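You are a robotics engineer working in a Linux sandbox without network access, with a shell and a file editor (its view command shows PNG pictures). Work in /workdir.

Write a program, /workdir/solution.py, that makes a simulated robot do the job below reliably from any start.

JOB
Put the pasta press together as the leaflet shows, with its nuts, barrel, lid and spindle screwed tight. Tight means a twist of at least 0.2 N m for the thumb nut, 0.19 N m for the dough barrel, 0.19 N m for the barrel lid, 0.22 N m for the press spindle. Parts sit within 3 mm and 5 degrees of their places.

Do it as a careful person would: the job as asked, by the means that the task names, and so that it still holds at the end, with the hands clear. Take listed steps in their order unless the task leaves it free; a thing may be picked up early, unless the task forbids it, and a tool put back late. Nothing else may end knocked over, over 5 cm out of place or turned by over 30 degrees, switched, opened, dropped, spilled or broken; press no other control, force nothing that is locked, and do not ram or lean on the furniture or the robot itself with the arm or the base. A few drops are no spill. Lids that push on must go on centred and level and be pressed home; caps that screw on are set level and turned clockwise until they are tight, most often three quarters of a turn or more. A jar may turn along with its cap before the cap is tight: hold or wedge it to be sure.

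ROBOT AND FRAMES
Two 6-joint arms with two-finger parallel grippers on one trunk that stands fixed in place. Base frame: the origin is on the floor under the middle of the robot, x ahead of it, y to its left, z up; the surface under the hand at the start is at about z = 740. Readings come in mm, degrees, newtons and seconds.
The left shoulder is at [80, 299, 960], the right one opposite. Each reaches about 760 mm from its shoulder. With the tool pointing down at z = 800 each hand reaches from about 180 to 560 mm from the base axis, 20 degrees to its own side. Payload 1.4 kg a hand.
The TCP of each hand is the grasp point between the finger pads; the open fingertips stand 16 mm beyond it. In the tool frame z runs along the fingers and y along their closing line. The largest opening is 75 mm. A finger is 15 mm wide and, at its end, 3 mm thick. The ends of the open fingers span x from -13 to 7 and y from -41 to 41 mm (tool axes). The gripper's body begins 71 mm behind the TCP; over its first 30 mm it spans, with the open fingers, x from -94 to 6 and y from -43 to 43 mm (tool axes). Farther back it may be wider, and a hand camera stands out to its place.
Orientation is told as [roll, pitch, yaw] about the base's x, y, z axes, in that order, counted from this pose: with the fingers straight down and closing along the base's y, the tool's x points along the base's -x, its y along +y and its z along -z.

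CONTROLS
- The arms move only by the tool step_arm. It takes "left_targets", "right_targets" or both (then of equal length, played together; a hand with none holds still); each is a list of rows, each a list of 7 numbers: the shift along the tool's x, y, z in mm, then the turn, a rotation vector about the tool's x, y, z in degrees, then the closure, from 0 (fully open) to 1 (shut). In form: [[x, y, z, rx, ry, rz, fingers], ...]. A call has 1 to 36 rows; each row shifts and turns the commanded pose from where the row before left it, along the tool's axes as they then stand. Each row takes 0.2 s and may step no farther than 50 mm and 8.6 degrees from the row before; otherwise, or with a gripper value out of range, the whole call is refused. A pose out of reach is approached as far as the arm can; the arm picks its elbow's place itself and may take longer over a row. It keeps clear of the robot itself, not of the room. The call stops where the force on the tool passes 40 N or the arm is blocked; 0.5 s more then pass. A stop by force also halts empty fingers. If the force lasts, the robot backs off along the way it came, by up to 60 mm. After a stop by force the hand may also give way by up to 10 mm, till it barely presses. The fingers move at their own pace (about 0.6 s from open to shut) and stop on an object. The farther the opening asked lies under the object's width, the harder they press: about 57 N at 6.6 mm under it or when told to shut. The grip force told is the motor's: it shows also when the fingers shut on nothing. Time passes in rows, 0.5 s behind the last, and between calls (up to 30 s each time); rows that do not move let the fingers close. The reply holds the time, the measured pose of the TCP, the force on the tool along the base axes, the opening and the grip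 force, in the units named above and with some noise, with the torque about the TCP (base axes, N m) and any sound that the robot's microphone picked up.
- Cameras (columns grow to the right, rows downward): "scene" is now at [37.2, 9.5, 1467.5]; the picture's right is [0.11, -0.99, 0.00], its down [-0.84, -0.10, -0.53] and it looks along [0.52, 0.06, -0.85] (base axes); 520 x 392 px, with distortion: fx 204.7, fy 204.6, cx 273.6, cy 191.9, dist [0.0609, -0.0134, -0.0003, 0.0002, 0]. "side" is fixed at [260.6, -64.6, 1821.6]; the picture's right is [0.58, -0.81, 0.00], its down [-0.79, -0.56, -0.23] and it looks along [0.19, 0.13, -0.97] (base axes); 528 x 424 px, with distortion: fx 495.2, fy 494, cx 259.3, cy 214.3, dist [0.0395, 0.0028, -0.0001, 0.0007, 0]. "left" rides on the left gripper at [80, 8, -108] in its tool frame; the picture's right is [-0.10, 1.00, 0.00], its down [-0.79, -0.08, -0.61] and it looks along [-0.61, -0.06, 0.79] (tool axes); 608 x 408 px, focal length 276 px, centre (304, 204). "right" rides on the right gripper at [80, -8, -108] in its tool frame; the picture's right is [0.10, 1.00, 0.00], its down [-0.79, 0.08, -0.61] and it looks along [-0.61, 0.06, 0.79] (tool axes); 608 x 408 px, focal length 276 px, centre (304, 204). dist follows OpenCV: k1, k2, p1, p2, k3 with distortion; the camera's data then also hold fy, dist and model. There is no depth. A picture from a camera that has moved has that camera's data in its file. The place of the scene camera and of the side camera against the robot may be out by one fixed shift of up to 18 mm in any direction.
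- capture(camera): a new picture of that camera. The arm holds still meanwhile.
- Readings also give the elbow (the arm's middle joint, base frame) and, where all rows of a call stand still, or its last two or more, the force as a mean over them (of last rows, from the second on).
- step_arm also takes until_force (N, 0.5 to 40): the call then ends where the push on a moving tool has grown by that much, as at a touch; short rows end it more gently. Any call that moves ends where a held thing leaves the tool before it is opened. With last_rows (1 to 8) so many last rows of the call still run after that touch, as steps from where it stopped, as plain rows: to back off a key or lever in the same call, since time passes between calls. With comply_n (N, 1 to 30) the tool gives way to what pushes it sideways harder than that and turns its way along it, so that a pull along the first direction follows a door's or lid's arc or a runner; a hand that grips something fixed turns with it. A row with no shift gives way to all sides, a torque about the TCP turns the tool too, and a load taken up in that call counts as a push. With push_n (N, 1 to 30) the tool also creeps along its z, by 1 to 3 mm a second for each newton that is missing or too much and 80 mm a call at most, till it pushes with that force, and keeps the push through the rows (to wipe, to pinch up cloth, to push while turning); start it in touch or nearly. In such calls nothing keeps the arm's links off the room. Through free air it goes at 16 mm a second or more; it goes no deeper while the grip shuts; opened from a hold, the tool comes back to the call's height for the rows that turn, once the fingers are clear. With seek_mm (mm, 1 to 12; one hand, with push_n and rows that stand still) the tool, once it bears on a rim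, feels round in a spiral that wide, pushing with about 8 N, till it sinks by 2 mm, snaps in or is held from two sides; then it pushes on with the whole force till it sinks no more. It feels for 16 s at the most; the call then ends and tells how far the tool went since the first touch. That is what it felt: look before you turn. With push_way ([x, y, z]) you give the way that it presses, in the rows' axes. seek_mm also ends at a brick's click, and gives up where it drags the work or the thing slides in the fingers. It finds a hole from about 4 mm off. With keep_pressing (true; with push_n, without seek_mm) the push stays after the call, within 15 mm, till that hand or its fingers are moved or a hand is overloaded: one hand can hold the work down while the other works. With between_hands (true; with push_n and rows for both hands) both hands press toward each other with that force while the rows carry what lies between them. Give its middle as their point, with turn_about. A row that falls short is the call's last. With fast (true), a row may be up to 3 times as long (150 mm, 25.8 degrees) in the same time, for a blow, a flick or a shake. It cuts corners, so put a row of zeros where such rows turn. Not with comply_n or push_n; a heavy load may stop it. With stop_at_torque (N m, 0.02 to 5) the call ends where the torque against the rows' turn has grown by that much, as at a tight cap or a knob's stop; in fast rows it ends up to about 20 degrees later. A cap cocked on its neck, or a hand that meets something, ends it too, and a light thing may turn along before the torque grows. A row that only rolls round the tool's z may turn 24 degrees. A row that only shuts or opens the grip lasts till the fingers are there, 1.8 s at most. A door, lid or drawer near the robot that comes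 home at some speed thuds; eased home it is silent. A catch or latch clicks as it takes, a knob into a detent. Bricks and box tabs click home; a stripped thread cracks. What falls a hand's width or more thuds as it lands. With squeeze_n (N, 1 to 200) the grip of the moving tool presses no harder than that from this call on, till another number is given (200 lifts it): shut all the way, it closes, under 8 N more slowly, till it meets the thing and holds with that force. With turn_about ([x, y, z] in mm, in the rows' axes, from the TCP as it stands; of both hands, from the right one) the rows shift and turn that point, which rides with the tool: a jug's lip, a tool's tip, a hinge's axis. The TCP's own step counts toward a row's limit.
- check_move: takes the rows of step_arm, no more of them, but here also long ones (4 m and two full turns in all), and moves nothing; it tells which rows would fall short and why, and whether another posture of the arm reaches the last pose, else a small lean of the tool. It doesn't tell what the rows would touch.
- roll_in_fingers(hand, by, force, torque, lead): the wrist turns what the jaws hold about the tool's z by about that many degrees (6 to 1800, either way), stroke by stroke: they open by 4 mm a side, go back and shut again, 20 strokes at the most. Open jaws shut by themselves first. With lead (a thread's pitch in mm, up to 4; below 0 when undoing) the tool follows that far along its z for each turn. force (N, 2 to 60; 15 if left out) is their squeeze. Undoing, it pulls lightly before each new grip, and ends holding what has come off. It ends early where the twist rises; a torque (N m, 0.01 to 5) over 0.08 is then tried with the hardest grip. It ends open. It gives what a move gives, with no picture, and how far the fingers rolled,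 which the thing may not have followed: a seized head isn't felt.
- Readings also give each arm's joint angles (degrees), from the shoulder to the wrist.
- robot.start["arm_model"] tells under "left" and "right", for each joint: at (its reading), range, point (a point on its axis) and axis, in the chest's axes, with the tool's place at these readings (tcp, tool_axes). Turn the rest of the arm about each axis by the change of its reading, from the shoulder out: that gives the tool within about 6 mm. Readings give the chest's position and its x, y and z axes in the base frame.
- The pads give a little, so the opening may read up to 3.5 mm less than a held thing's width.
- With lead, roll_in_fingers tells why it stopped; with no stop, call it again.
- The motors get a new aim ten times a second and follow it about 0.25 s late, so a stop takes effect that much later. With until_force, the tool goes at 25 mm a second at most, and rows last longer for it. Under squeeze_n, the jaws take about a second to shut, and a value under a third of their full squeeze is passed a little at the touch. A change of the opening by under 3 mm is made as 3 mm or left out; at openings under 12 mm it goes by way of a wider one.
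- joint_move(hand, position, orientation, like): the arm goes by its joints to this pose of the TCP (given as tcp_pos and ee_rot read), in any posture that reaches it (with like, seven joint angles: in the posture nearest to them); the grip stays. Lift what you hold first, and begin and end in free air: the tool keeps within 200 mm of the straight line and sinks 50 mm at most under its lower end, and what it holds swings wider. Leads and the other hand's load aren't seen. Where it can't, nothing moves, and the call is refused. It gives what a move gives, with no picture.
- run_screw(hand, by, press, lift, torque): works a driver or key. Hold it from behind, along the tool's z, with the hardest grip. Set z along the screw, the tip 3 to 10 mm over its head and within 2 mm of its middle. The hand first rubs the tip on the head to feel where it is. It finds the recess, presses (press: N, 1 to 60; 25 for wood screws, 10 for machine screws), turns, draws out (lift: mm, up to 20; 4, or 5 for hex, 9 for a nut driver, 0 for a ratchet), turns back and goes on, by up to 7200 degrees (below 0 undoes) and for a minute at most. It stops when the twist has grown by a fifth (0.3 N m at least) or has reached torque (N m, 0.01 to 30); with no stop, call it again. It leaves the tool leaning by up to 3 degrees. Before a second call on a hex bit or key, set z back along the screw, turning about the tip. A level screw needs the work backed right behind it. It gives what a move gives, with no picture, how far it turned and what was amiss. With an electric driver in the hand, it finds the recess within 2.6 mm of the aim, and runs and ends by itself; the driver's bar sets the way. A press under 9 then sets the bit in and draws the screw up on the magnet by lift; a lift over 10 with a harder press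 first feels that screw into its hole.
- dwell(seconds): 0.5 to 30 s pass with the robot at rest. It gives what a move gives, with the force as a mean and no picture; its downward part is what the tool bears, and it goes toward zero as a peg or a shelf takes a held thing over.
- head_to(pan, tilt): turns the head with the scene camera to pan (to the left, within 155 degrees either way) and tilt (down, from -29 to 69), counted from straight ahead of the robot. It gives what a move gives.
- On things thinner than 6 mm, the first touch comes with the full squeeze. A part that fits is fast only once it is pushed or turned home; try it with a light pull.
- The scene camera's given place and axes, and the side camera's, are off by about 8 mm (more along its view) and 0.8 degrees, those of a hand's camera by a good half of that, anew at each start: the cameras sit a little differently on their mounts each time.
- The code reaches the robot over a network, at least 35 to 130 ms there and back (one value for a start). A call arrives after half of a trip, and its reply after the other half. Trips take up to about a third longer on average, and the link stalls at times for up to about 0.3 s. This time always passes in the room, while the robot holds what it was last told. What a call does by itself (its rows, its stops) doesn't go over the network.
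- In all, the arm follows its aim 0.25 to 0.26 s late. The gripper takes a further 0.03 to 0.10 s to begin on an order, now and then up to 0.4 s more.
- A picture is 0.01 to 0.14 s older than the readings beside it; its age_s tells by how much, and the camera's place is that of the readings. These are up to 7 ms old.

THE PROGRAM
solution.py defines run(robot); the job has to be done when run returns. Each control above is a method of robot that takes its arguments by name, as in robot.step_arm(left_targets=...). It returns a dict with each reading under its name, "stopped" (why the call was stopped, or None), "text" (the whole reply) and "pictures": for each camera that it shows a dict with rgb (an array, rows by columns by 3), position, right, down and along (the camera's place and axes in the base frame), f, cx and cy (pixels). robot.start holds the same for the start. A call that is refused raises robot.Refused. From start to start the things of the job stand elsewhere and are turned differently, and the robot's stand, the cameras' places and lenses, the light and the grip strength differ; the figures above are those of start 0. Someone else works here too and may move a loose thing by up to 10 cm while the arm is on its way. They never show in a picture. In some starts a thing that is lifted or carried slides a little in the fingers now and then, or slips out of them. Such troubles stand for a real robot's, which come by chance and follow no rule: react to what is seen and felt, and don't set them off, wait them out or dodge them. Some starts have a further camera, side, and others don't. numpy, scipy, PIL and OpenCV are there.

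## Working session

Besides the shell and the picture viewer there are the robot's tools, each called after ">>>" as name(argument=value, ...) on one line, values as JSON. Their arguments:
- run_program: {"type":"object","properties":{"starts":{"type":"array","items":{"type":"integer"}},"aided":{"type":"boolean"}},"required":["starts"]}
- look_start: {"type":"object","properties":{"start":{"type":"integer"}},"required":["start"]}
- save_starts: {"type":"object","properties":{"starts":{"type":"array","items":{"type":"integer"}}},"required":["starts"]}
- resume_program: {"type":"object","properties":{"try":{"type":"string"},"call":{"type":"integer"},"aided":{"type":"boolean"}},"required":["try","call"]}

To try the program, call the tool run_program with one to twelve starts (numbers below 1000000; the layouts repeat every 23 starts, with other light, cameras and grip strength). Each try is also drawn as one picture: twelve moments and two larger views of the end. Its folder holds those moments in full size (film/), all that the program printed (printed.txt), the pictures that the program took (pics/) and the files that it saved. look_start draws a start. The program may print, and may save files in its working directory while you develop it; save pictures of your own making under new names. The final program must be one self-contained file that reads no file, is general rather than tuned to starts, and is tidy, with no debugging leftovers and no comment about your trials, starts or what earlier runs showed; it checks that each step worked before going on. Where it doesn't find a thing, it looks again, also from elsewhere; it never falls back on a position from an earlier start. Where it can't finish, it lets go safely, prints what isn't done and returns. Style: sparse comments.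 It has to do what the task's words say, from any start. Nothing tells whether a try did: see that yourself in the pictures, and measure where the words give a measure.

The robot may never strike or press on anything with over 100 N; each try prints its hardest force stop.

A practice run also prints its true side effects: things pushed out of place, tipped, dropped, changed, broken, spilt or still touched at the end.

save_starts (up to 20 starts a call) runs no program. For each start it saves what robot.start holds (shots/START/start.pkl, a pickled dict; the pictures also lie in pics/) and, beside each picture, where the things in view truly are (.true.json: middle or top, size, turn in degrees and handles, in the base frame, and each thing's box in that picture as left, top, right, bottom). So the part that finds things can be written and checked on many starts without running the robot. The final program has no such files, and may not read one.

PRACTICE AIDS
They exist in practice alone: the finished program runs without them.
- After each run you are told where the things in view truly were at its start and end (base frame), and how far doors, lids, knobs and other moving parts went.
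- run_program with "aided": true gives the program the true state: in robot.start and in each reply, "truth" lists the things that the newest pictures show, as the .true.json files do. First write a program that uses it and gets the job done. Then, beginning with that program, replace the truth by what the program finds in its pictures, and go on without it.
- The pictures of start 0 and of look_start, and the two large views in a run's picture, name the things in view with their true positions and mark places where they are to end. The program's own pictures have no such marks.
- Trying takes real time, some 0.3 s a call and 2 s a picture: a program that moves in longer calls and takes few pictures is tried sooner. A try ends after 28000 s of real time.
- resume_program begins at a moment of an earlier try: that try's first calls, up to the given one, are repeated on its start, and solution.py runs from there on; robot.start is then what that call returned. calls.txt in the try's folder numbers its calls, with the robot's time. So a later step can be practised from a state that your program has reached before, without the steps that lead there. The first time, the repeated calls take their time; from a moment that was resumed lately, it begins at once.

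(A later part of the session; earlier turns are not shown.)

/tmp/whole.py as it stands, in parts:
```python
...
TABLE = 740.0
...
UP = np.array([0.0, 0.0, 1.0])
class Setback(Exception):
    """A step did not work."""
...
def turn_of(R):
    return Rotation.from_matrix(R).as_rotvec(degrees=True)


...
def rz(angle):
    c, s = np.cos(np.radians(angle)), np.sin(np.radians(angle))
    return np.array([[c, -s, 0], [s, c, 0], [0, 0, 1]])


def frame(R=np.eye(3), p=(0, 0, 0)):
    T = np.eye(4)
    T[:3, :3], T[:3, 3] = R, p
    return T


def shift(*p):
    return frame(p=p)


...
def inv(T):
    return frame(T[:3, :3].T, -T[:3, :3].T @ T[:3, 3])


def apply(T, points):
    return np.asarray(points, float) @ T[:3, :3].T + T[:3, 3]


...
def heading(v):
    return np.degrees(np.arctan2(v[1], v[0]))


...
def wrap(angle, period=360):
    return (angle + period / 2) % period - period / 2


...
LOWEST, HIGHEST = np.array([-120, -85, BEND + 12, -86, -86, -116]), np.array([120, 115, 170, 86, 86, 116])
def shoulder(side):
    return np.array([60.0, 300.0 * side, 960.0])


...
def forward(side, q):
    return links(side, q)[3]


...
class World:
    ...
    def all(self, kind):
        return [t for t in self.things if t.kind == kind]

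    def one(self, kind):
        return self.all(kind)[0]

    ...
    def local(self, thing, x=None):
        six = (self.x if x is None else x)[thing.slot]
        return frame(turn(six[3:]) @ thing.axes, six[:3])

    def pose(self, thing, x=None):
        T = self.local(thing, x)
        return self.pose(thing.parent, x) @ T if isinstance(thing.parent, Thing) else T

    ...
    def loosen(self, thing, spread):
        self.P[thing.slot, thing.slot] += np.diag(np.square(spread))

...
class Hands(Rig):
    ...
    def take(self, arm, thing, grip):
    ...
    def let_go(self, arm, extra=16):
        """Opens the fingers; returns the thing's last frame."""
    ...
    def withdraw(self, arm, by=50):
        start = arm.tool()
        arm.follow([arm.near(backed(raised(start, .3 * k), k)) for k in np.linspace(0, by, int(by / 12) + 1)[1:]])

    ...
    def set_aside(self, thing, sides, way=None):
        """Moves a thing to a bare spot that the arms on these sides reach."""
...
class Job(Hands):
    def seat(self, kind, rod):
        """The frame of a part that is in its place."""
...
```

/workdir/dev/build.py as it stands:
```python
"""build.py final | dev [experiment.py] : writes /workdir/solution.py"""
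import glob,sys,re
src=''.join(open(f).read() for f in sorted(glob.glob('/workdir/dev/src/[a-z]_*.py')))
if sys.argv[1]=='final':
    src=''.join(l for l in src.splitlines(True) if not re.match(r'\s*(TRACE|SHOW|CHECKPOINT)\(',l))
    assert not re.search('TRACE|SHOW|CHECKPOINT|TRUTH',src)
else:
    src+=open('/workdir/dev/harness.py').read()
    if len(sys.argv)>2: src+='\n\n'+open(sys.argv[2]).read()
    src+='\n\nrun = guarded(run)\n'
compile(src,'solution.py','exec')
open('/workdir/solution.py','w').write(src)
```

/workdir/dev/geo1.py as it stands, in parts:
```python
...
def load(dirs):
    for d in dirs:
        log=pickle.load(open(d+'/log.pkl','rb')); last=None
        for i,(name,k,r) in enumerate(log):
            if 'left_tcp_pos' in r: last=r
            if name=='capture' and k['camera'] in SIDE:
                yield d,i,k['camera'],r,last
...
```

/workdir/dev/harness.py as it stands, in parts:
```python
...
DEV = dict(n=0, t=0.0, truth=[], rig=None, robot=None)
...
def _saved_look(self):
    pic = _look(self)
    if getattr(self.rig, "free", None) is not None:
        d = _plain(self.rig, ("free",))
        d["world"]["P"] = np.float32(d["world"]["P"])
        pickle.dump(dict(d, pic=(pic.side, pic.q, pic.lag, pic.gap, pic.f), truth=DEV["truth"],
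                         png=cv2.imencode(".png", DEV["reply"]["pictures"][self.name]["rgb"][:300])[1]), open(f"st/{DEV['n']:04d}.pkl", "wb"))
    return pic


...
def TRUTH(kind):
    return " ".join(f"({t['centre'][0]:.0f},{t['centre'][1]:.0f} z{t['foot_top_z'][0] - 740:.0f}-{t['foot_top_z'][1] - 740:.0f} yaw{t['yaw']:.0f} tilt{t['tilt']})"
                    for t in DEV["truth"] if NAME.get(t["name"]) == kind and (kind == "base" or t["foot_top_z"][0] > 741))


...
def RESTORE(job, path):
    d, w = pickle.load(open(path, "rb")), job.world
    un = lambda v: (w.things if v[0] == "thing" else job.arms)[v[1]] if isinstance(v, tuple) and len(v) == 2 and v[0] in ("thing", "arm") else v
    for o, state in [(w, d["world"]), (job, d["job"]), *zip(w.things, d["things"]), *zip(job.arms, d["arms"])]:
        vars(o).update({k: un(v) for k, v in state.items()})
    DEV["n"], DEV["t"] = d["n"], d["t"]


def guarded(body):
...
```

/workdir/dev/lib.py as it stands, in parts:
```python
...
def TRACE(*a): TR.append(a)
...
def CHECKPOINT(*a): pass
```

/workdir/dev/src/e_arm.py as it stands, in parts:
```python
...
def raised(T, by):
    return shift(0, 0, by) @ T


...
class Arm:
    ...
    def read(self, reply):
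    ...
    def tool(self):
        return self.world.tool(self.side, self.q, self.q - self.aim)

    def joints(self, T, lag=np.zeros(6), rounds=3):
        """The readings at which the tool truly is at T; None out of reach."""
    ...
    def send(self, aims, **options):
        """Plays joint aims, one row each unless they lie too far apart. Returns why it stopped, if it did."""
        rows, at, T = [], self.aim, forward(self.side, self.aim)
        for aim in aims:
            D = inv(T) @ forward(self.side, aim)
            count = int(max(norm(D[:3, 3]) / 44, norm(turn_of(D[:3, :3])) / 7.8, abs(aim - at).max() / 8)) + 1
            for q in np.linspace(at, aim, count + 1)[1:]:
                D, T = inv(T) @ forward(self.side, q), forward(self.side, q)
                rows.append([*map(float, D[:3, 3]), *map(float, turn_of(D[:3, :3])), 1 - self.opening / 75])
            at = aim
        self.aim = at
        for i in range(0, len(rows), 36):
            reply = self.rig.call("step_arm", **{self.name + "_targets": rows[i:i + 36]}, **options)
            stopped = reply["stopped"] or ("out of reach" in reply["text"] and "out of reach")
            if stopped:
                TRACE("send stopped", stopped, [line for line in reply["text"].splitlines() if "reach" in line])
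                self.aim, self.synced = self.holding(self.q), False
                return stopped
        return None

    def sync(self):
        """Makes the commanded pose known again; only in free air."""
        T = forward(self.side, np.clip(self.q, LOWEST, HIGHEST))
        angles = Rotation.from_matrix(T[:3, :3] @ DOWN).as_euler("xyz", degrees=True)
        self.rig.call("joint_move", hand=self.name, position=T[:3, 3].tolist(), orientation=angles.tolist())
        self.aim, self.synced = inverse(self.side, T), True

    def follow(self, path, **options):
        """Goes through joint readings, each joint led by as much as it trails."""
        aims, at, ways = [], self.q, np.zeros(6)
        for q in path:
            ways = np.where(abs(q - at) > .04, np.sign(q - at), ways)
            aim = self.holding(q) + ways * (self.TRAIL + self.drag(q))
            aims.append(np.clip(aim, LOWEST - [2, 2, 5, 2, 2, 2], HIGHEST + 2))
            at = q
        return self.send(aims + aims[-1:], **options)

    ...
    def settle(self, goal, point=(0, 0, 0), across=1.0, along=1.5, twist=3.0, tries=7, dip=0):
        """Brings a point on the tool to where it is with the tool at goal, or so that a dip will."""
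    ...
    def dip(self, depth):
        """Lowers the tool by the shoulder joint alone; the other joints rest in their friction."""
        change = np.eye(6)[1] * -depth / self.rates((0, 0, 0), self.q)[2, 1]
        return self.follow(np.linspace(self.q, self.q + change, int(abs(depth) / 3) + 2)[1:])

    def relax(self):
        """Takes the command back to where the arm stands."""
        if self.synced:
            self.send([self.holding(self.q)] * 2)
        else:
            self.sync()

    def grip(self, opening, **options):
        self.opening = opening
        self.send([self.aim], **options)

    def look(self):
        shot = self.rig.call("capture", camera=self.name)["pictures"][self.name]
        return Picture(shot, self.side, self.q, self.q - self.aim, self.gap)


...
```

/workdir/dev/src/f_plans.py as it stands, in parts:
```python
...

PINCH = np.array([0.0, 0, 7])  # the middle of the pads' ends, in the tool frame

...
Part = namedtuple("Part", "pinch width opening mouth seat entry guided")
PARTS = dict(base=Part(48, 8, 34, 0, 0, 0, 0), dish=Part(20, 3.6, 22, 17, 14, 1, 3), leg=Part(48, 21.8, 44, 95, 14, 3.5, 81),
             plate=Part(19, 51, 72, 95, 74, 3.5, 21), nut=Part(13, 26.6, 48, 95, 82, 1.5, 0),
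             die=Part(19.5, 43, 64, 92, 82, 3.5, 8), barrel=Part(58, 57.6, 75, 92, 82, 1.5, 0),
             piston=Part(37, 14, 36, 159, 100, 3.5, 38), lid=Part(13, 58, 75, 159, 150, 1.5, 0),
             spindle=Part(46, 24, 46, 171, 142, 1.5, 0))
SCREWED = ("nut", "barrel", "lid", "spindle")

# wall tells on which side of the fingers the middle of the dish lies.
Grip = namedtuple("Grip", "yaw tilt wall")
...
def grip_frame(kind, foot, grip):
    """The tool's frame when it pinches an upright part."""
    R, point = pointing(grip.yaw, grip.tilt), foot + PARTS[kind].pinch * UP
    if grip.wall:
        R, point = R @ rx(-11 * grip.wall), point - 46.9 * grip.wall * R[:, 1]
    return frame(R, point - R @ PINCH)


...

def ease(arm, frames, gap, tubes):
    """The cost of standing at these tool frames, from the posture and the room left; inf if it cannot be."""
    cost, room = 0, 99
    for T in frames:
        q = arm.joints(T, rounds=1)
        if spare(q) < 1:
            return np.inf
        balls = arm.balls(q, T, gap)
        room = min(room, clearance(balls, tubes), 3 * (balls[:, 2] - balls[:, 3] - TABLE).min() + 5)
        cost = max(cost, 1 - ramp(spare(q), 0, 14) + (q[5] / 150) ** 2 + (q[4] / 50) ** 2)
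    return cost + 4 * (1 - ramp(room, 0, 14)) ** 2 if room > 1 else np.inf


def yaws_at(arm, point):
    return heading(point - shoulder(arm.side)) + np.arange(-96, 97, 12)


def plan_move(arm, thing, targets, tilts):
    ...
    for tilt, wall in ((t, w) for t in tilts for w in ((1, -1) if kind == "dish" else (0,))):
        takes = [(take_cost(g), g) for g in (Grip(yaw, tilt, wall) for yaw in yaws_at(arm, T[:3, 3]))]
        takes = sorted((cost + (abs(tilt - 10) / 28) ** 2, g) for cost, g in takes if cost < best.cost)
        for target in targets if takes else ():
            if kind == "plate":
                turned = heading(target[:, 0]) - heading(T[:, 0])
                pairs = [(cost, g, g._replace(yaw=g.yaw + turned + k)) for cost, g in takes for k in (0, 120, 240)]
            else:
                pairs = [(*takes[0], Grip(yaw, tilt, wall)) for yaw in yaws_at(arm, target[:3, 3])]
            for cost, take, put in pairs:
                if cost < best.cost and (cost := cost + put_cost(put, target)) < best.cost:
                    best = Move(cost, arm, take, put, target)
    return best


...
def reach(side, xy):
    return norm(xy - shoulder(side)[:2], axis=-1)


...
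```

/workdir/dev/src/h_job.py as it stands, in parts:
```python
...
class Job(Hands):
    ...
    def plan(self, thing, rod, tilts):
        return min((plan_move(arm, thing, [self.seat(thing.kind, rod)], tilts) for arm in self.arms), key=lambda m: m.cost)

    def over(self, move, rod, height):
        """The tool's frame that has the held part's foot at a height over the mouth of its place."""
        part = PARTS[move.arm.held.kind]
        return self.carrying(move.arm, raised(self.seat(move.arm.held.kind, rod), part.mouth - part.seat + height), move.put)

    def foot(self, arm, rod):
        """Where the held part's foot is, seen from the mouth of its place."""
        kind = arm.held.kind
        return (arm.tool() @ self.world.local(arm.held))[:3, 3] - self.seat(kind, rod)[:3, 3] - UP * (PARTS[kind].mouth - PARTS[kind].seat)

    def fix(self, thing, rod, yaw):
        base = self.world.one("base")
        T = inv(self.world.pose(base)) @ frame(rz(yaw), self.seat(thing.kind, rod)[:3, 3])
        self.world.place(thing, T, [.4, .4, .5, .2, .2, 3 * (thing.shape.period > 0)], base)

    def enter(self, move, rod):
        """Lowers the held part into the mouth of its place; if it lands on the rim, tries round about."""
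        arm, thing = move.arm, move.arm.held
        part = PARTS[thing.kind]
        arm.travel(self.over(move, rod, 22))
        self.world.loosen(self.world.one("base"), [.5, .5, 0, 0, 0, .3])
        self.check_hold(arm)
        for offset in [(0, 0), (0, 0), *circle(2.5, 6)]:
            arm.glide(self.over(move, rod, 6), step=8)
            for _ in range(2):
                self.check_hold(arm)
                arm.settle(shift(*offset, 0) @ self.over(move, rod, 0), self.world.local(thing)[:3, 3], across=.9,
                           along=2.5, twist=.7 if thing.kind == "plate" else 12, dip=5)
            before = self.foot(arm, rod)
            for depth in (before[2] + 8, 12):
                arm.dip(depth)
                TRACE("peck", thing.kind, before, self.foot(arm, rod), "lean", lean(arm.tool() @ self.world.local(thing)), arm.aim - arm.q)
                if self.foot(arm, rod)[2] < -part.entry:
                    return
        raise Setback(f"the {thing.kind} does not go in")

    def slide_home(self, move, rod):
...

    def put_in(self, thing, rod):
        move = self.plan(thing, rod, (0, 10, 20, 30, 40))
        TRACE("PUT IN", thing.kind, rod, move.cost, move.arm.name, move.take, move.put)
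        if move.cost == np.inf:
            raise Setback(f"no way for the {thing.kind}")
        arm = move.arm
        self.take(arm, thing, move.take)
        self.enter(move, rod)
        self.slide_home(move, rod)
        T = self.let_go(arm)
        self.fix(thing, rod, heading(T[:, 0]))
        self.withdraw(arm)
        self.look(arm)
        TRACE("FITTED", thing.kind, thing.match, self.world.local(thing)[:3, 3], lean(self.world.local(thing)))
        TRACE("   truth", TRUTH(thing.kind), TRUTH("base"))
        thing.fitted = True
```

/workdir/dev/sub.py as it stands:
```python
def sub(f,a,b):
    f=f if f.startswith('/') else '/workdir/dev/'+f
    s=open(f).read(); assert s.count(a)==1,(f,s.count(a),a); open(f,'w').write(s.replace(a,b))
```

```bash
cd /workdir/dev; cat > e.py <<'EOF'
from sub import sub
sub('src/e_arm.py','''        rows, at, T = [], self.aim, forward(self.side, self.aim)
        for aim in aims:
            D = inv(T) @ forward(self.side, aim)
            count = int(max(norm(D[:3, 3]) / 44, norm(turn_of(D[:3, :3])) / 7.8, abs(aim - at).max() / 8)) + 1
''','''        rows, at, T = [], self.aim, forward(self.side, self.aim)
        most = 20 if options.get("fast") else 7.8
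        for aim in aims:
            D = inv(T) @ forward(self.side, aim)
            count = int(max(norm(D[:3, 3]) / 44, norm(turn_of(D[:3, :3])) / most, abs(aim - at).max() / most)) + 1
''')
EOF
python e.py; cat > exp/x7.py <<'EOF'
def state(job, arm, label, axis):
    TRACE(label, "pinch", apply(arm.tool(), PINCH) - [*axis, TABLE], "J6", arm.q[5], "lag", arm.aim - arm.q, "M", arm.moment[2], "gap", arm.gap, arm.squeeze)


def spun(T, axis, angle):
    return shift(*axis, 0) @ frame(rz(-angle)) @ shift(*-axis, 0) @ T


def run(robot):
    job = Job(robot)
    RESTORE(job, "/workdir/runs/023_start5/st/0415.pkl")
    w = job.world
    w.P = np.float64(w.P)
    arm = job.arms[1]
    axis = job.seat("nut", 1)[:2, 3]
    yaw = heading(axis - shoulder(-1)[:2])
    z, bias = 740 + 86, np.zeros(3)
    for k, squeeze in enumerate([10] * 6 + [10, 10, 15, 25, 40, 60]):
        arm.grip(0, squeeze_n=squeeze)
        T0 = arm.tool()
        total = 106 - arm.q[5]
        for a0, a1, n in ([(0, total, 13)] if k < 5 else [(0, total / 3, 5), (total / 3, total / 1.5, 5), (total / 1.5, total, 5)]):
            arm.follow([arm.joints(raised(spun(T0, axis, a), -2), rounds=2) for a in np.linspace(a0, a1, n + 1)[1:]], fast=True)
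            state(job, arm, f"squeeze {squeeze} turn {a1:.0f}", axis)
        arm.opening = 42
        arm.relax()
        z = max(z - 1.25 * total / 360, 822)
        G = lambda d: grip_frame("nut", np.r_[axis, z + 1] + bias, Grip(yaw + d, 0, 0))
        now = wrap(heading(-arm.tool()[:, 0]) - yaw)
        arm.follow([arm.joints(G(d), rounds=2) for d in np.linspace(now, 104, 14)[1:]], fast=True)
        state(job, arm, "back", axis)
        bias -= .6 * (apply(arm.tool(), PINCH) - np.r_[axis, z + 14])
        if k > 2:
            arm.look()
            TRACE("      ", TRUTH("nut"), TRUTH("base"))
EOF
python build.py dev exp/x7.py
```

```text
(no output)
```

>>> resume_program(try="023_start5", call=415, aided=true)

```text
start 5: the program ran to its end; ended at 689 s after 71 calls; force stops 0; side effects: none; picture: runs/024_start5/film.png
truly, at the start (base frame, mm): pasta press base middle [520.0, -18.0, 787.0], turned -89.0 degrees; pasta dish middle [522.0, 347.0, 753.0], turned 10.0 degrees; three-armed plate middle [646.0, -216.0, 749.0], turned -86.0 degrees; wooden leg middle [345.0, -135.0, 770.0], turned -58.0 degrees; wooden leg middle [495.0, -211.0, 770.0], turned -118.0 degrees; wooden leg middle [537.0, -143.0, 770.0], turned -24.0 degrees; pasta die middle [408.0, 126.0, 749.0], turned 35.0 degrees; dough piston middle [658.0, 56.0, 761.0], turned 170.0 degrees; dough barrel middle [528.0, 226.0, 778.0], turned -5.0 degrees; barrel lid middle [661.0, 302.0, 751.0], turned 166.0 degrees; press spindle middle [388.0, -368.0, 767.0], turned 114.0 degrees; thumb nut middle [421.0, -464.0, 747.0], turned -34.0 degrees; thumb nut middle [380.0, -206.0, 747.0], turned -32.0 degrees; thumb nut middle [439.0, -169.0, 747.0], turned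 22.0 degrees; spindle holder middle [525.0, -365.0, 755.0], turned -90.0 degrees; small reamer cone middle [565.0, -545.0, 760.0], turned -90.0 degrees
truly, at the end (base frame, mm): pasta press base middle [300.0, -18.0, 787.0], turned 19.0 degrees; pasta dish middle [300.0, -17.0, 767.0], turned -34.0 degrees; three-armed plate middle [316.0, -21.0, 823.0], turned -101.0 degrees; wooden leg middle [365.0, -31.0, 784.0], turned -46.0 degrees; wooden leg middle [256.0, -68.0, 784.0], turned -93.0 degrees; wooden leg middle [279.0, 44.0, 784.0], turned 3.0 degrees; pasta die middle [408.0, 126.0, 749.0], turned 35.0 degrees; dough piston middle [658.0, 56.0, 761.0], turned 170.0 degrees; dough barrel middle [528.0, 226.0, 778.0], turned -5.0 degrees; barrel lid middle [661.0, 302.0, 751.0], turned 166.0 degrees; press spindle middle [388.0, -368.0, 767.0], turned 114.0 degrees; thumb nut middle [421.0, -464.0, 747.0], turned -34.0 degrees; thumb nut middle [365.0, -30.0, 829.0], turned -81.0 degrees; thumb nut middle [439.0, -169.0, 747.0], turned 22.0 degrees; spindle holder middle [525.0, -365.0, 755.0], turned -90.0 degrees
```

```bash
cd /workdir/runs/024_start5; grep -v settle out.txt | cut -c1-620 | sed 's/  */ /g'
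```

```text
555s #417 squeeze 10 turn 199 pinch [ 1.26 -0.58 102.09] J6 92.2 lag [-0.18 -0.99 -0.06 0.13 -0.87 2.11] M 0.11 gap 26.1 12.7
560s #419 back pinch [ 0.79 -3.55 99.62] J6 -101.11 lag [ 0.3 -1.29 0.23 -0.94 0.37 -1.69] M -0.05 gap 42.1 0.0
565s #421 squeeze 10 turn 208 pinch [-0.59 2.84 98.9 ] J6 92.92 lag [-0.31 -1.08 0.3 -0.25 -1.4 2.21] M 0.04 gap 25.4 14.2
570s #423 back pinch [ 1.27 -1.41 97.89] J6 -100.85 lag [ 0.39 -1.61 0.55 -1.06 0.46 -1.69] M -0.06 gap 42.5 0.0
575s #425 squeeze 10 turn 208 pinch [ 0.53 1.04 97.17] J6 92.75 lag [-0.21 -1. 0.07 0. -1.26 2.17] M 0.07 gap 26.1 14.3
580s #427 back pinch [-0.02 -0.83 98.08] J6 -100.83 lag [ 0.34 -1.41 0.33 -1.02 0.36 -1.54] M -0.1 gap 42.1 0.1
586s #429 squeeze 10 turn 208 pinch [ 0.9 0.22 96.54] J6 92.08 lag [-0.16 -1.12 0.21 -0.14 -0.98 2.41] M 0.09 gap 26.1 12.4
590s #431 back pinch [ 0.27 -0.54 96.35] J6 -100.75 lag [ 0.4 -1.6 0.46 -1.07 0.44 -1.58] M -0.05 gap 42.1 0.0
590s #432 (365,-28 z83-97 yaw-36 tilt0) (300,-16 z0-95 yaw20 tilt0)
596s #434 squeeze 10 turn 208 pinch [ 0.94 0.08 95.08] J6 92.37 lag [-0.19 -1.14 0.29 -0.28 -1.15 2.22] M 0.11 gap 25.7 8.0
600s #436 back pinch [-0.8 0.2 96.48] J6 -100.71 lag [ 0.22 -1.27 -0.07 -0.64 0.18 -1.57] M -0.08 gap 41.7 0.1
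600s #437 (365,-28 z82-96 yaw121 tilt0) (300,-16 z0-95 yaw20 tilt0)
605s #439 squeeze 10 turn 69 pinch [ 0.33 -0.16 96.41] J6 -36.58 lag [-0.23 1.91 -1.92 1.63 -0.81 2.1 ] M 0.11 gap 26.1 12.0
606s #440 squeeze 10 turn 138 pinch [ 2.06 -0.26 96.43] J6 26.1 lag [-0.13 -0.75 -0.39 0.04 -0.6 1.96] M 0.08 gap 26.1 11.8
608s #441 squeeze 10 turn 208 pinch [-1.83 4.53 96.23] J6 91.41 lag [-0.62 -1.23 0.45 -0.19 -0.41 2.62] M 0.23 gap 26.5 10.6
613s #443 back pinch [-0.56 0.81 95.91] J6 -100.76 lag [ 0.29 -1.5 0.37 -1.01 0.56 -1.59] M -0.04 gap 42.1 0.0
613s #444 (365,-28 z82-96 yaw-51 tilt0) (300,-16 z0-95 yaw20 tilt0)
617s #446 squeeze 10 turn 69 pinch [-0.35 -0.64 95.54] J6 -36.47 lag [-0.43 2.4 -2.68 1.97 0.39 2.09] M 0.18 gap 26.5 9.0
619s #447 squeeze 10 turn 138 pinch [ 1.67 0.22 94.93] J6 25.99 lag [-0.25 -0.91 -0.1 -0.28 -0.59 2.25] M 0.17 gap 26.5 8.5
621s #448 squeeze 10 turn 208 pinch [-1.28 4.14 94.77] J6 91.96 lag [-0.57 -0.95 -0. 0.34 -0.35 2.24] M 0.21 gap 26.1 8.2
626s #450 back pinch [ 0.2 -1.29 95.83] J6 -100.7 lag [ 0.36 -1.26 -0.1 -0.65 0.38 -1.73] M -0.08 gap 42.1 0.1
626s #451 (365,-28 z82-96 yaw-53 tilt0) (300,-16 z0-95 yaw20 tilt0)
630s #453 squeeze 10 turn 69 pinch [ 0.07 0.66 95.61] J6 -37.12 lag [-0.26 2.33 -2.5 2.1 -0.69 2.6 ] M 0.16 gap 26.5 9.5
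634s #454 STOPPED step_arm stopped in row 6 (right hand): the held thing left the tool; the commanded pose is now the measured one
634s #454 send stopped stopped in row 6 (right hand): the held thing left the tool; the commanded pose is now the measured one []
634s #454 squeeze 10 turn 139 pinch [19.77 5.49 94.49] J6 27.54 lag [ 0. -0.3 -0.15 0. 0. 0. ] M -0.02 gap 0.0 33.1
635s #455 STOPPED step_arm stopped in row 1 (right hand): the held thing left the tool; the commanded pose is now the measured one
635s #455 send stopped stopped in row 1 (right hand): the held thing left the tool; the commanded pose is now the measured one []
635s #455 squeeze 10 turn 208 pinch [19.85 3.05 94.23] J6 31.78 lag [ 0. -0.3 -0.15 0. 0. 0. ] M -0.05 gap 0.0 32.9
640s #457 back pinch [-0.24 1.67 94.75] J6 -100.99 lag [ 0.01 -1.81 0.65 -1.14 -0.77 -1.35] M -0.07 gap 42.1 0.0
640s #458 (365,-28 z82-96 yaw-55 tilt0) (300,-16 z0-95 yaw20 tilt0)
645s #460 STOPPED step_arm stopped in row 6 (right hand): the held thing left the tool; the commanded pose is now the measured one
645s #460 send stopped stopped in row 6 (right hand): the held thing left the tool; the commanded pose is now the measured one []
645s #460 squeeze 15 turn 69 pinch [ 3.65 18.85 94.47] J6 -35.13 lag [ 0. -0.3 -0.15 0. 0. 0. ] M -0.04 gap 0.4 0.5
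647s #461 squeeze 15 turn 138 pinch [11.33 15.8 94.35] J6 27.6 lag [-0.71 -1.89 1.79 1.46 1.83 0.54] M 0.06 gap 0.4 0.0
649s #462 squeeze 15 turn 208 pinch [14.41 9.72 94.54] J6 93.18 lag [-0.06 -1.99 1.7 2.03 0.58 1.25] M 0.09 gap 0.4 0.0
653s #464 back pinch [-2.76 4.24 95.38] J6 -101.0 lag [ 0.47 -1.94 1.1 -1.51 0.55 -1.45] M -0.05 gap 42.1 0.0
653s #465 (365,-28 z82-96 yaw-57 tilt0) (300,-17 z0-95 yaw20 tilt0)
657s #467 STOPPED step_arm stopped in row 6 (right hand): the held thing left the tool; the commanded pose is now the measured one
657s #467 send stopped stopped in row 6 (right hand): the held thing left the tool; the commanded pose is now the measured one []
657s #467 squeeze 25 turn 69 pinch [ 3.57 18.62 95.13] J6 -35.37 lag [ 0. -0.3 -0.15 0. 0. 0. ] M -0.01 gap 0.0 45.7
659s #468 squeeze 25 turn 139 pinch [10.44 14.61 95.15] J6 27.53 lag [-0.61 -1.49 1.24 1.1 2.27 1.17] M 0.06 gap 0.0 45.2
661s #469 squeeze 25 turn 208 pinch [13.01 9.08 94.28] J6 93.56 lag [-0.46 -1.89 1.46 1.9 1.53 1.54] M 0.08 gap 0.0 45.8
665s #471 back pinch [-2.23 1.9 94.44] J6 -101.22 lag [ 0.48 -1.82 0.65 -1.05 0.88 -1.65] M -0.05 gap 42.1 0.1
665s #472 (365,-29 z82-96 yaw-57 tilt0) (300,-17 z0-95 yaw20 tilt0)
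669s #474 squeeze 40 turn 69 pinch [ 1.24 4.62 93.78] J6 -36.83 lag [-0.46 1.09 -0.64 0.91 0.6 2.42] M 0.25 gap 25.0 33.6
672s #475 STOPPED step_arm stopped in row 6 (right hand): the held thing left the tool; the commanded pose is now the measured one
672s #475 send stopped stopped in row 6 (right hand): the held thing left the tool; the commanded pose is now the measured one []
672s #475 squeeze 40 turn 139 pinch [20.76 1.06 92.23] J6 27.92 lag [ 0. -0.3 -0.15 0. 0. 0. ] M -0.01 gap 0.0 45.3
674s #476 squeeze 40 turn 208 pinch [19.66 -7.98 91.79] J6 94.42 lag [ 0.47 -1.57 0.85 1.2 -1.32 1.4 ] M 0.07 gap 0.0 45.8
678s #478 back pinch [ 3.08 -2.44 96.94] J6 -101.43 lag [ 0.38 -1.95 0.91 -1.27 -0.78 -1.68] M -0.06 gap 42.1 0.1
678s #479 (365,-29 z82-96 yaw-69 tilt0) (300,-17 z0-95 yaw20 tilt0)
681s #481 squeeze 60 turn 69 pinch [ 1.55 7.32 97.04] J6 -37.06 lag [-0.66 1.16 -0.27 2.24 -0.07 2.72] M 0.25 gap 23.0 59.2
683s #482 STOPPED step_arm stopped in row 4 (right hand): the held thing left the tool; the commanded pose is now the measured one
683s #482 send stopped stopped in row 4 (right hand): the held thing left the tool; the commanded pose is now the measured one []
683s #482 squeeze 60 turn 139 pinch [12.77 12.91 99.47] J6 3.2 lag [ 0. -0.3 -0.15 0. 0. 0. ] M -0.05 gap 0.0 44.6
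685s #483 squeeze 60 turn 208 pinch [14.86 5.58 97.19] J6 93.39 lag [ 0.23 -1.66 1.44 1.33 -0. 2.77] M 0.05 gap 0.0 43.8
689s #485 back pinch [-2.63 1.05 95.73] J6 -101.42 lag [ 0.36 -1.82 0.78 -1.48 0.3 -1.36] M -0.07 gap 41.3 0.0
689s #486 (365,-30 z82-96 yaw-81 tilt0) (300,-18 z0-95 yaw19 tilt0)
689s #486 END cpu 1
```

```bash
cd /workdir/dev; cat > exp/x7.py <<'EOF'
def state(job, arm, label, axis):
    TRACE(label, "axis in tool", apply(inv(arm.tool()), [*axis, 836]), "yaw", heading(-arm.tool()[:, 0]), "lag", arm.aim - arm.q, "M", arm.moment[2], "gap", arm.gap, arm.squeeze)


def spun(T, axis, angle):
    return shift(*axis, 0) @ frame(rz(-angle)) @ shift(*-axis, 0) @ T


def run(robot):
    job = Job(robot)
    RESTORE(job, "/workdir/runs/024_start5/st/0437.pkl")
    w = job.world
    w.P = np.float64(w.P)
    arm = job.arms[1]
    axis = job.seat("nut", 1)[:2, 3]
    yaw = heading(axis - shoulder(-1)[:2])
    for k, (limit, step) in enumerate([(.15, 7.5), (.15, 7.5), (.3, 7.5), (None, 4)]):
        G = lambda d: grip_frame("nut", np.r_[axis, 822.5], Grip(yaw + d, 0, 0)) @ shift(2, 0, 0)
        d0 = 104 if k == 0 else 40
        now = wrap(heading(-arm.tool()[:, 0]) - yaw)
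        arm.follow([arm.joints(G(d), rounds=2) for d in np.linspace(now, d0, 14)[1:]])
        arm.settle(G(d0), PINCH, across=1.5, along=1.5, twist=8)
        arm.grip(0, squeeze_n=200)
        state(job, arm, "gripped", axis)
        T0 = arm.tool()
        if limit:
            total = 106 - arm.q[5]
            arm.follow([arm.joints(raised(spun(T0, axis, a), -1), rounds=2) for a in np.arange(step, total, step)], stop_at_torque=limit)
            state(job, arm, f"limit {limit}", axis)
            arm.look()
            TRACE("      ", TRUTH("nut"), TRUTH("base"))
        else:
            for a in np.arange(step, 65, step):
                arm.follow([arm.joints(raised(spun(T0, axis, a), -1), rounds=2)])
                state(job, arm, f"turn {a}", axis)
                if a % 8 == 0:
                    arm.look()
                    TRACE("      ", TRUTH("nut"), TRUTH("base"))
        arm.opening = 42
        arm.synced = True
        arm.relax()
EOF
python build.py dev exp/x7.py
```

```text
(no output)
```

>>> resume_program(try="024_start5", call=437, aided=true)

```text
start 5: the program ran to its end; ended at 600 s after 0 calls; force stops 0; side effects: none; picture: runs/025_start5/film.png
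truly, at the start (base frame, mm): pasta press base middle [520.0, -18.0, 787.0], turned -89.0 degrees; pasta dish middle [522.0, 347.0, 753.0], turned 10.0 degrees; three-armed plate middle [646.0, -216.0, 749.0], turned -86.0 degrees; wooden leg middle [345.0, -135.0, 770.0], turned -58.0 degrees; wooden leg middle [495.0, -211.0, 770.0], turned -118.0 degrees; wooden leg middle [537.0, -143.0, 770.0], turned -24.0 degrees; pasta die middle [408.0, 126.0, 749.0], turned 35.0 degrees; dough piston middle [658.0, 56.0, 761.0], turned 170.0 degrees; dough barrel middle [528.0, 226.0, 778.0], turned -5.0 degrees; barrel lid middle [661.0, 302.0, 751.0], turned 166.0 degrees; press spindle middle [388.0, -368.0, 767.0], turned 114.0 degrees; thumb nut middle [421.0, -464.0, 747.0], turned -34.0 degrees; thumb nut middle [380.0, -206.0, 747.0], turned -32.0 degrees; thumb nut middle [439.0, -169.0, 747.0], turned 22.0 degrees; spindle holder middle [525.0, -365.0, 755.0], turned -90.0 degrees; small reamer cone middle [565.0, -545.0, 760.0], turned -90.0 degrees
truly, at the end (base frame, mm): pasta press base middle [300.0, -16.0, 787.0], turned 20.0 degrees; pasta dish middle [300.0, -16.0, 767.0], turned -33.0 degrees; three-armed plate middle [316.0, -20.0, 823.0], turned -100.0 degrees; wooden leg middle [365.0, -28.0, 784.0], turned -44.0 degrees; wooden leg middle [257.0, -68.0, 784.0], turned -92.0 degrees; wooden leg middle [277.0, 45.0, 784.0], turned 4.0 degrees; pasta die middle [408.0, 126.0, 749.0], turned 35.0 degrees; dough piston middle [658.0, 56.0, 761.0], turned 170.0 degrees; dough barrel middle [528.0, 226.0, 778.0], turned -5.0 degrees; barrel lid middle [661.0, 302.0, 751.0], turned 166.0 degrees; press spindle middle [388.0, -368.0, 767.0], turned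 114.0 degrees; thumb nut middle [421.0, -464.0, 747.0], turned -34.0 degrees; thumb nut middle [365.0, -28.0, 829.0], turned 121.0 degrees; thumb nut middle [439.0, -169.0, 747.0], turned 22.0 degrees; spindle holder middle [525.0, -365.0, 755.0], turned -90.0 degrees
CRASH ")), job.world
                       ~~~~^^^^^^^^^^^^
FileNotFoundError: [Errno 2] No such file or directory: '/workdir/runs/024_start5/st/0437.pkl'
```

```bash
cd /workdir/runs/025_start5; grep -v "settle\|send stopped" out.txt | cut -c1-320 | sed 's/  */ /g'
```

```text
Traceback (most recent call last):
 File "solution.py", line 1615, in run
 body(robot)
 ~~~~^^^^^^^
 File "solution.py", line 1634, in run
 RESTORE(job, "/workdir/runs/024_start5/st/0437.pkl")
 ~~~~~~~^^^^^^^^^^^^^^^^^^^^^^^^^^^^^^^^^^^^^^^^^^^^^
 File "solution.py", line 1603, in RESTORE
 d, w = pickle.load(open(path, "rb")), job.world
 ~~~~^^^^^^^^^^^^
FileNotFoundError: [Errno 2] No such file or directory: '/workdir/runs/024_start5/st/0437.pkl'
0s #0 END cpu 0
```

```bash
cd /workdir/dev; cat > e.py <<'EOF'
from sub import sub
sub('harness.py','''    if getattr(self.rig, "free", None) is not None:''','''    if self.world.one("base").known:''')
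sub('harness.py','''    DEV["n"], DEV["t"] = d["n"], d["t"]
''','''    DEV["n"], DEV["t"] = d["n"], d["t"]
    w.P = np.float64(w.P)
''')
sub('exp/x7.py','''    RESTORE(job, "/workdir/runs/024_start5/st/0437.pkl")
    w = job.world
    w.P = np.float64(w.P)
    arm = job.arms[1]
''','''    RESTORE(job, "/workdir/runs/023_start5/st/0415.pkl")
    w = job.world
    arm = job.arms[1]
    arm.read(robot.start)
    arm.aim = [s for s in pickle.load(open("/workdir/runs/024_start5/sends.pkl", "rb")) if s[2] == 436][0][5][-1]
    DEV["n"] = 437
''')
EOF
python e.py; python build.py dev exp/x7.py
```

```text
(no output)
```

>>> resume_program(try="024_start5", call=437, aided=true)

```text
start 5: the program ran to its end; ended at 670 s after 55 calls; force stops 0; side effects: none; picture: runs/026_start5/film.png
truly, at the start (base frame, mm): pasta press base middle [520.0, -18.0, 787.0], turned -89.0 degrees; pasta dish middle [522.0, 347.0, 753.0], turned 10.0 degrees; three-armed plate middle [646.0, -216.0, 749.0], turned -86.0 degrees; wooden leg middle [345.0, -135.0, 770.0], turned -58.0 degrees; wooden leg middle [495.0, -211.0, 770.0], turned -118.0 degrees; wooden leg middle [537.0, -143.0, 770.0], turned -24.0 degrees; pasta die middle [408.0, 126.0, 749.0], turned 35.0 degrees; dough piston middle [658.0, 56.0, 761.0], turned 170.0 degrees; dough barrel middle [528.0, 226.0, 778.0], turned -5.0 degrees; barrel lid middle [661.0, 302.0, 751.0], turned 166.0 degrees; press spindle middle [388.0, -368.0, 767.0], turned 114.0 degrees; thumb nut middle [421.0, -464.0, 747.0], turned -34.0 degrees; thumb nut middle [380.0, -206.0, 747.0], turned -32.0 degrees; thumb nut middle [439.0, -169.0, 747.0], turned 22.0 degrees; spindle holder middle [525.0, -365.0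, 755.0], turned -90.0 degrees; small reamer cone middle [565.0, -545.0, 760.0], turned -90.0 degrees
truly, at the end (base frame, mm): pasta press base middle [300.0, -16.0, 787.0], turned 20.0 degrees; pasta dish middle [300.0, -16.0, 767.0], turned -33.0 degrees; three-armed plate middle [316.0, -19.0, 823.0], turned -100.0 degrees; wooden leg middle [365.0, -28.0, 784.0], turned -45.0 degrees; wooden leg middle [257.0, -67.0, 784.0], turned -92.0 degrees; wooden leg middle [277.0, 46.0, 784.0], turned 4.0 degrees; pasta die middle [408.0, 126.0, 749.0], turned 35.0 degrees; dough piston middle [658.0, 56.0, 761.0], turned 170.0 degrees; dough barrel middle [528.0, 226.0, 778.0], turned -5.0 degrees; barrel lid middle [661.0, 302.0, 751.0], turned 166.0 degrees; press spindle middle [388.0, -368.0, 767.0], turned 114.0 degrees; thumb nut middle [421.0, -464.0, 747.0], turned -34.0 degrees; thumb nut middle [365.0, -28.0, 829.0], turned -86.0 degrees; thumb nut middle [439.0, -169.0, 747.0], turned 22.0 degrees; spindle holder middle [525.0, -365.0, 755.0], turned -90.0 degrees
```

```bash
cd /workdir/runs/026_start5; grep -v "settle\|send stopped" out.txt | cut -c1-320 | sed 's/  */ /g'
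```

```text
606s #440 gripped axis in tool [-2.85 0.48 7.23] yaw 146.16 lag [-0.03 -0.01 -0.43 0.37 -0.13 0.06] M 0.04 gap 25.7 59.2
615s #441 STOPPED step_arm stopped in row 30 (right hand): the torque grew by the amount asked; the commanded pose is now the measured one
615s #441 limit 0.15 axis in tool [-1.97 -0.46 6.84] yaw -39.77 lag [ 0. -0.3 -0.15 0. 0. 0. ] M -0.3 gap 25.7 58.9
615s #442 (365,-28 z82-96 yaw-66 tilt0) (300,-16 z0-95 yaw20 tilt0)
626s #448 gripped axis in tool [-2.64 0.57 7.78] yaw 88.94 lag [-0.02 0.02 -0.43 -0.01 0.19 2.06] M -0.07 gap 25.7 59.3
628s #449 STOPPED step_arm stopped in row 3 (right hand): the torque grew by the amount asked; the commanded pose is now the measured one
628s #449 limit 0.15 axis in tool [-2.68 0.7 7.77] yaw 86.04 lag [ 0. -0.3 -0.15 0. 0. 0. ] M -0.3 gap 25.4 59.5
628s #450 (365,-28 z82-96 yaw-68 tilt0) (300,-16 z0-95 yaw20 tilt0)
636s #455 gripped axis in tool [-3.03 -0.12 6.07] yaw 87.33 lag [-0.03 -0.31 -0.26 -0.16 0.08 1.52] M -0.11 gap 25.7 59.3
638s #456 STOPPED step_arm stopped in row 4 (right hand): the torque grew by the amount asked; the commanded pose is now the measured one
638s #456 limit 0.3 axis in tool [-4.51 0.02 6.23] yaw 73.02 lag [ 0. -0.3 -0.15 0. 0. 0. ] M -0.37 gap 25.0 54.1
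638s #457 (365,-28 z82-96 yaw-70 tilt0) (300,-16 z0-95 yaw20 tilt0)
651s #467 gripped axis in tool [-5.04 0.39 3.77] yaw 95.71 lag [ 0.04 -0.24 -0.99 0.4 -0.3 2.5 ] M -0.02 gap 25.7 58.7
652s #468 turn 4 axis in tool [-5.52 -0.06 4.06] yaw 95.5 lag [-0.36 1.63 -1.69 1.2 0.86 4.43] M 0.27 gap 25.7 58.9
653s #469 turn 8 axis in tool [-5.44 -0.31 3.84] yaw 94.83 lag [-0.58 1.84 -2.12 1.24 -0.96 7.52] M 0.58 gap 25.7 58.8
653s #470 (365,-28 z82-96 yaw-70 tilt0) (300,-16 z0-95 yaw20 tilt0)
654s #471 turn 12 axis in tool [-4.76 -0.13 3.83] yaw 90.91 lag [-0.73 1.54 -1.62 0.94 0.71 7.45] M 0.64 gap 25.7 59.0
655s #472 turn 16 axis in tool [-4.62 0.33 4.04] yaw 85.52 lag [-0.6 1.75 -1.87 -1.23 -1.06 6.17] M 0.39 gap 25.7 59.0
655s #473 (365,-28 z82-96 yaw-71 tilt0) (300,-16 z0-95 yaw20 tilt0)
656s #474 turn 20 axis in tool [-6.53 0.1 4.04] yaw 81.2 lag [-0.51 1.76 -1.93 1.23 -0.2 5.96] M 0.37 gap 25.4 59.5
657s #475 turn 24 axis in tool [-6.57 0.2 3.86] yaw 76.0 lag [-0.38 1.66 -1.76 -0.13 -0.99 4.89] M 0.18 gap 25.0 59.5
657s #476 (365,-28 z82-96 yaw-71 tilt0) (300,-16 z0-95 yaw20 tilt0)
658s #477 turn 28 axis in tool [-7.06 0.04 4.02] yaw 73.29 lag [-0.57 1.78 -1.97 1.23 0.6 5.99] M 0.37 gap 25.0 59.0
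660s #478 turn 32 axis in tool [-6.24 0.24 3.65] yaw 70.99 lag [-0.76 1.52 -1.6 -0.33 -1.25 7.5 ] M 0.62 gap 25.0 58.7
660s #479 (365,-28 z82-96 yaw-71 tilt0) (300,-16 z0-95 yaw20 tilt0)
661s #480 turn 36 axis in tool [-5.91 0.29 3.64] yaw 67.89 lag [-0.87 1.68 -1.86 -1.37 -1.26 8.29] M 0.8 gap 25.0 58.8
662s #481 turn 40 axis in tool [-6.89 0.05 3.81] yaw 64.59 lag [-0.91 1.67 -1.81 1.09 -1.23 8.95] M 0.89 gap 25.0 59.2
662s #482 (365,-28 z82-96 yaw-76 tilt0) (300,-16 z0-95 yaw20 tilt0)
663s #483 turn 44 axis in tool [-6.06 0.23 3.75] yaw 61.09 lag [-0.98 1.68 -1.81 -1.37 -1.21 9.38] M 0.96 gap 25.0 59.4
664s #484 turn 48 axis in tool [-7.02 0.31 3.9 ] yaw 57.79 lag [-1.03 1.54 -1.55 0.94 -1.26 10.02] M 1.1 gap 25.0 59.3
664s #485 (365,-28 z82-96 yaw-82 tilt0) (300,-16 z0-95 yaw20 tilt0)
665s #486 turn 52 axis in tool [-5.4 -0.03 3.73] yaw 54.19 lag [-1.14 1.32 -1.16 -1.71 -1.17 10.32] M 1.17 gap 25.4 59.1
666s #487 turn 56 axis in tool [-4.98 0.09 3.67] yaw 49.79 lag [-1.12 -0.14 0.84 -1.45 -1.21 9.94] M 1.08 gap 25.4 59.1
666s #488 (365,-28 z82-96 yaw-85 tilt0) (300,-16 z0-95 yaw20 tilt0)
668s #489 turn 60 axis in tool [-5.69 0.1 3.62] yaw 43.39 lag [-0.86 1.33 -0.16 -1.51 -1.07 7.8 ] M 0.69 gap 25.7 58.8
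668s #490 turn 64 axis in tool [-6.72 0.19 3.7 ] yaw 38.69 lag [-0.77 -0.3 1.08 -1.88 -0.09 7.19] M 0.61 gap 25.7 59.1
668s #491 (365,-28 z82-96 yaw-86 tilt0) (300,-16 z0-95 yaw20 tilt0)
670s #492 END cpu 1
```

```bash
cd /workdir/dev; cat > e.py <<'EOF'
from sub import sub
sub('src/f_plans.py','PINCH = np.array([0.0, 0, 7])','PINCH = np.array([-1.0, 0, 7])')
sub('src/f_plans.py','''nut=Part(13, 26.6, 48, 95, 82, 1.5, 0)''','''nut=Part(13.5, 26.6, 48, 95, 82, 4, 0)''')
sub('src/f_plans.py','''SCREWED = ("nut", "barrel", "lid", "spindle")
''','''PITCHES = dict(nut=1.25, barrel=3, lid=3, spindle=3)
SWEEP = 104  # how far the hand turns to either side in a stroke
''')
sub('src/f_plans.py','''def ease(arm''','''def spun(T, axis, angle):
    """The frame T turned clockwise about an upright axis."""
    return shift(*axis, 0) @ frame(rz(-angle)) @ shift(*-axis, 0) @ T


def ease(arm''')
sub('src/f_plans.py','''                pairs = [(*takes[0], Grip(yaw, tilt, wall)) for yaw in yaws_at(arm, target[:3, 3])]
''','''                yaws = yaws_at(arm, target[:3, 3])[-3 if kind in PITCHES and target[2, 3] > TABLE + 1 else 0:]
                pairs = [(*takes[0], Grip(yaw, tilt, wall)) for yaw in yaws]
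''')
sub('src/e_arm.py','''        """Makes the commanded pose known again; only in free air."""''','''        """Makes the commanded pose known again."""''')
sub('src/e_arm.py','''    def follow(self, path, **options):
        """Goes through joint readings, each joint led by as much as it trails."""
        aims, at, ways = [], self.q, np.zeros(6)
''','''    def follow(self, path, opening=None, **options):
        """Goes through joint readings, each joint led by as much as it trails; first sets the opening, if given."""
        aims, at, ways = [], self.q, np.zeros(6)
        if opening is not None:
            self.opening, aims = opening, [self.aim]
''')
sub('src/h_job.py','''    def fix(self, thing, rod, yaw):
        base = self.world.one("base")
        T = inv(self.world.pose(base)) @ frame(rz(yaw), self.seat(thing.kind, rod)[:3, 3])
''','''    def fix(self, thing, rod, yaw, height=0):
        base = self.world.one("base")
        T = inv(self.world.pose(base)) @ frame(rz(yaw), self.seat(thing.kind, rod)[:3, 3] + height * UP)
''')
sub('src/h_job.py','''            for depth in (before[2] + 8, 12):
                arm.dip(depth)
''','''            for depth in (before[2] + 8, 12):
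                if depth == 12 and thing.kind in PITCHES:
                    self.stroke(arm, self.over(move, rod, self.foot(arm, rod)[2] - 8), rod, 60)
                else:
                    arm.dip(depth)
''')
sub('src/h_job.py','''    def put_in(self, thing, rod):
        move = self.plan(thing, rod, (0, 10, 20, 30, 40))
        TRACE("PUT IN", thing.kind, rod, move.cost, move.arm.name, move.take, move.put)
        if move.cost == np.inf:
            raise Setback(f"no way for the {thing.kind}")
        arm = move.arm
        self.take(arm, thing, move.take)
        self.enter(move, rod)
        self.slide_home(move, rod)
        T = self.let_go(arm)
        self.fix(thing, rod, heading(T[:, 0]))
        self.withdraw(arm)
''','''    def stroke(self, arm, start, rod, angle, kind=None, **options):
        axis = self.seat(kind or arm.held.kind, rod)[:2, 3]
        angles = np.linspace(0, angle, int(abs(angle) / 16) + 2)[1:]
        return arm.follow([arm.joints(spun(start, axis, a), rounds=2) for a in angles], fast=True, **options)

    def tighten(self, arm, kind, rod):
        """Turns on in small steps; tells whether the twist rose well over what is asked."""
        arm.sync()
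        start = arm.tool()
        for angle in np.arange(3, 30, 2):
            if arm.q[5] > HIGHEST[5] - 8:
                break
            arm.follow([arm.joints(spun(start, self.seat(kind, rod)[:2, 3], angle))])
            TRACE("tighten", angle, arm.aim - arm.q, arm.moment, arm.gap)
            if arm.moment[2] > .45:
                return True
        return False

    def screw(self, move, rod):
        arm, thing = move.arm, move.arm.held
        kind, part, seat = thing.kind, PARTS[thing.kind], self.seat(thing.kind, rod)[:3, 3]
        out, bias = heading(seat - shoulder(arm.side)), np.zeros(3)
        start = self.over(move._replace(put=move.put._replace(yaw=heading(-arm.tool()[:, 0]))), rod, self.foot(arm, rod)[2] - 4)
        for count in range(30):
            stopped = self.stroke(arm, start, rod, wrap(heading(-start[:, 0]) - out) + SWEEP, kind, opening=0, stop_at_torque=.2)
            TRACE("stroke", count, apply(arm.tool(), PINCH) - seat, arm.q[5], arm.aim - arm.q, arm.moment, arm.gap)
            if arm.held:
                height = (arm.tool() @ self.world.local(thing))[2, 3] - seat[2]
                self.fix(thing, rod, 0, height)
                arm.held = None
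            else:
                height = max(height - PITCHES[kind] * 2 * SWEEP / 360, 0)
            tight = stopped and self.tighten(arm, kind, rod)
            arm.relax() if stopped else None
            if tight:
                arm.grip(part.opening)
                return
            goal = grip_frame(kind, seat + height * UP, Grip(out + SWEEP, 0, 0))
            back = wrap(heading(-arm.tool()[:, 0]) - out) - SWEEP
            self.stroke(arm, spun(shift(*bias) @ goal, seat[:2], -back), rod, back, kind, opening=part.opening)
            bias -= .6 * (arm.tool() - goal)[:3, 3]
            TRACE("back", height, (arm.tool() - goal)[:3, 3], arm.q[5])
            arm.settle(goal, PINCH, across=3.5, along=2.5, twist=8)
            start = goal
            if count < 3:
                self.world.loosen(thing, [0, 0, 1, 0, 0, 0])
                self.look(arm)
                TRACE("   seen", self.world.local(thing)[:3, 3], "truth", TRUTH(kind))
        raise Setback(f"the {kind} does not get tight")

    def put_in(self, thing, rod):
        tilts = (0,) if thing.kind in PITCHES else (0, 10, 20, 30, 40)
        move = self.plan(thing, rod, tilts)
        if move.cost > 4:
            self.set_aside(thing, [min((1, -1), key=lambda side: reach(side, self.seat(thing.kind, rod)[:2, 3]))])
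            move = self.plan(thing, rod, tilts)
        TRACE("PUT IN", thing.kind, rod, move.cost, move.arm.name, move.take, move.put)
        if move.cost == np.inf:
            raise Setback(f"no way for the {thing.kind}")
        arm = move.arm
        self.take(arm, thing, move.take)
        self.enter(move, rod)
        CHECKPOINT(self, "entered")
        if thing.kind in PITCHES:
            self.screw(move, rod)
            self.fix(thing, rod, 0)
        else:
            self.slide_home(move, rod)
            self.fix(thing, rod, heading(self.let_go(arm)[:, 0]))
        self.withdraw(arm)
        self.world.loosen(thing, [0, 0, 2, 0, 0, 0])
''')
EOF
python e.py; cat > exp/x4.py <<'EOF'
def run(robot):
    job = Job(robot)
    RESTORE(job, "/workdir/runs/021_start5/ck_0287.pkl")
    w = job.world
    for a in job.arms: a.breakaway = np.array([1.05, 2.3, 1.7, 1.8, 1.55, 1.4])
    nut = min(w.all("nut"), key=lambda t: norm(w.pose(t)[:2, 3] - [380, -206]))
    for thing, rod in ((nut, 0), (w.one("die"), 0), (w.one("barrel"), 0)):
        job.put_in(thing, rod)
        CHECKPOINT(job, thing.kind)
EOF
python build.py dev exp/x4.py
```

```text
(no output)
```

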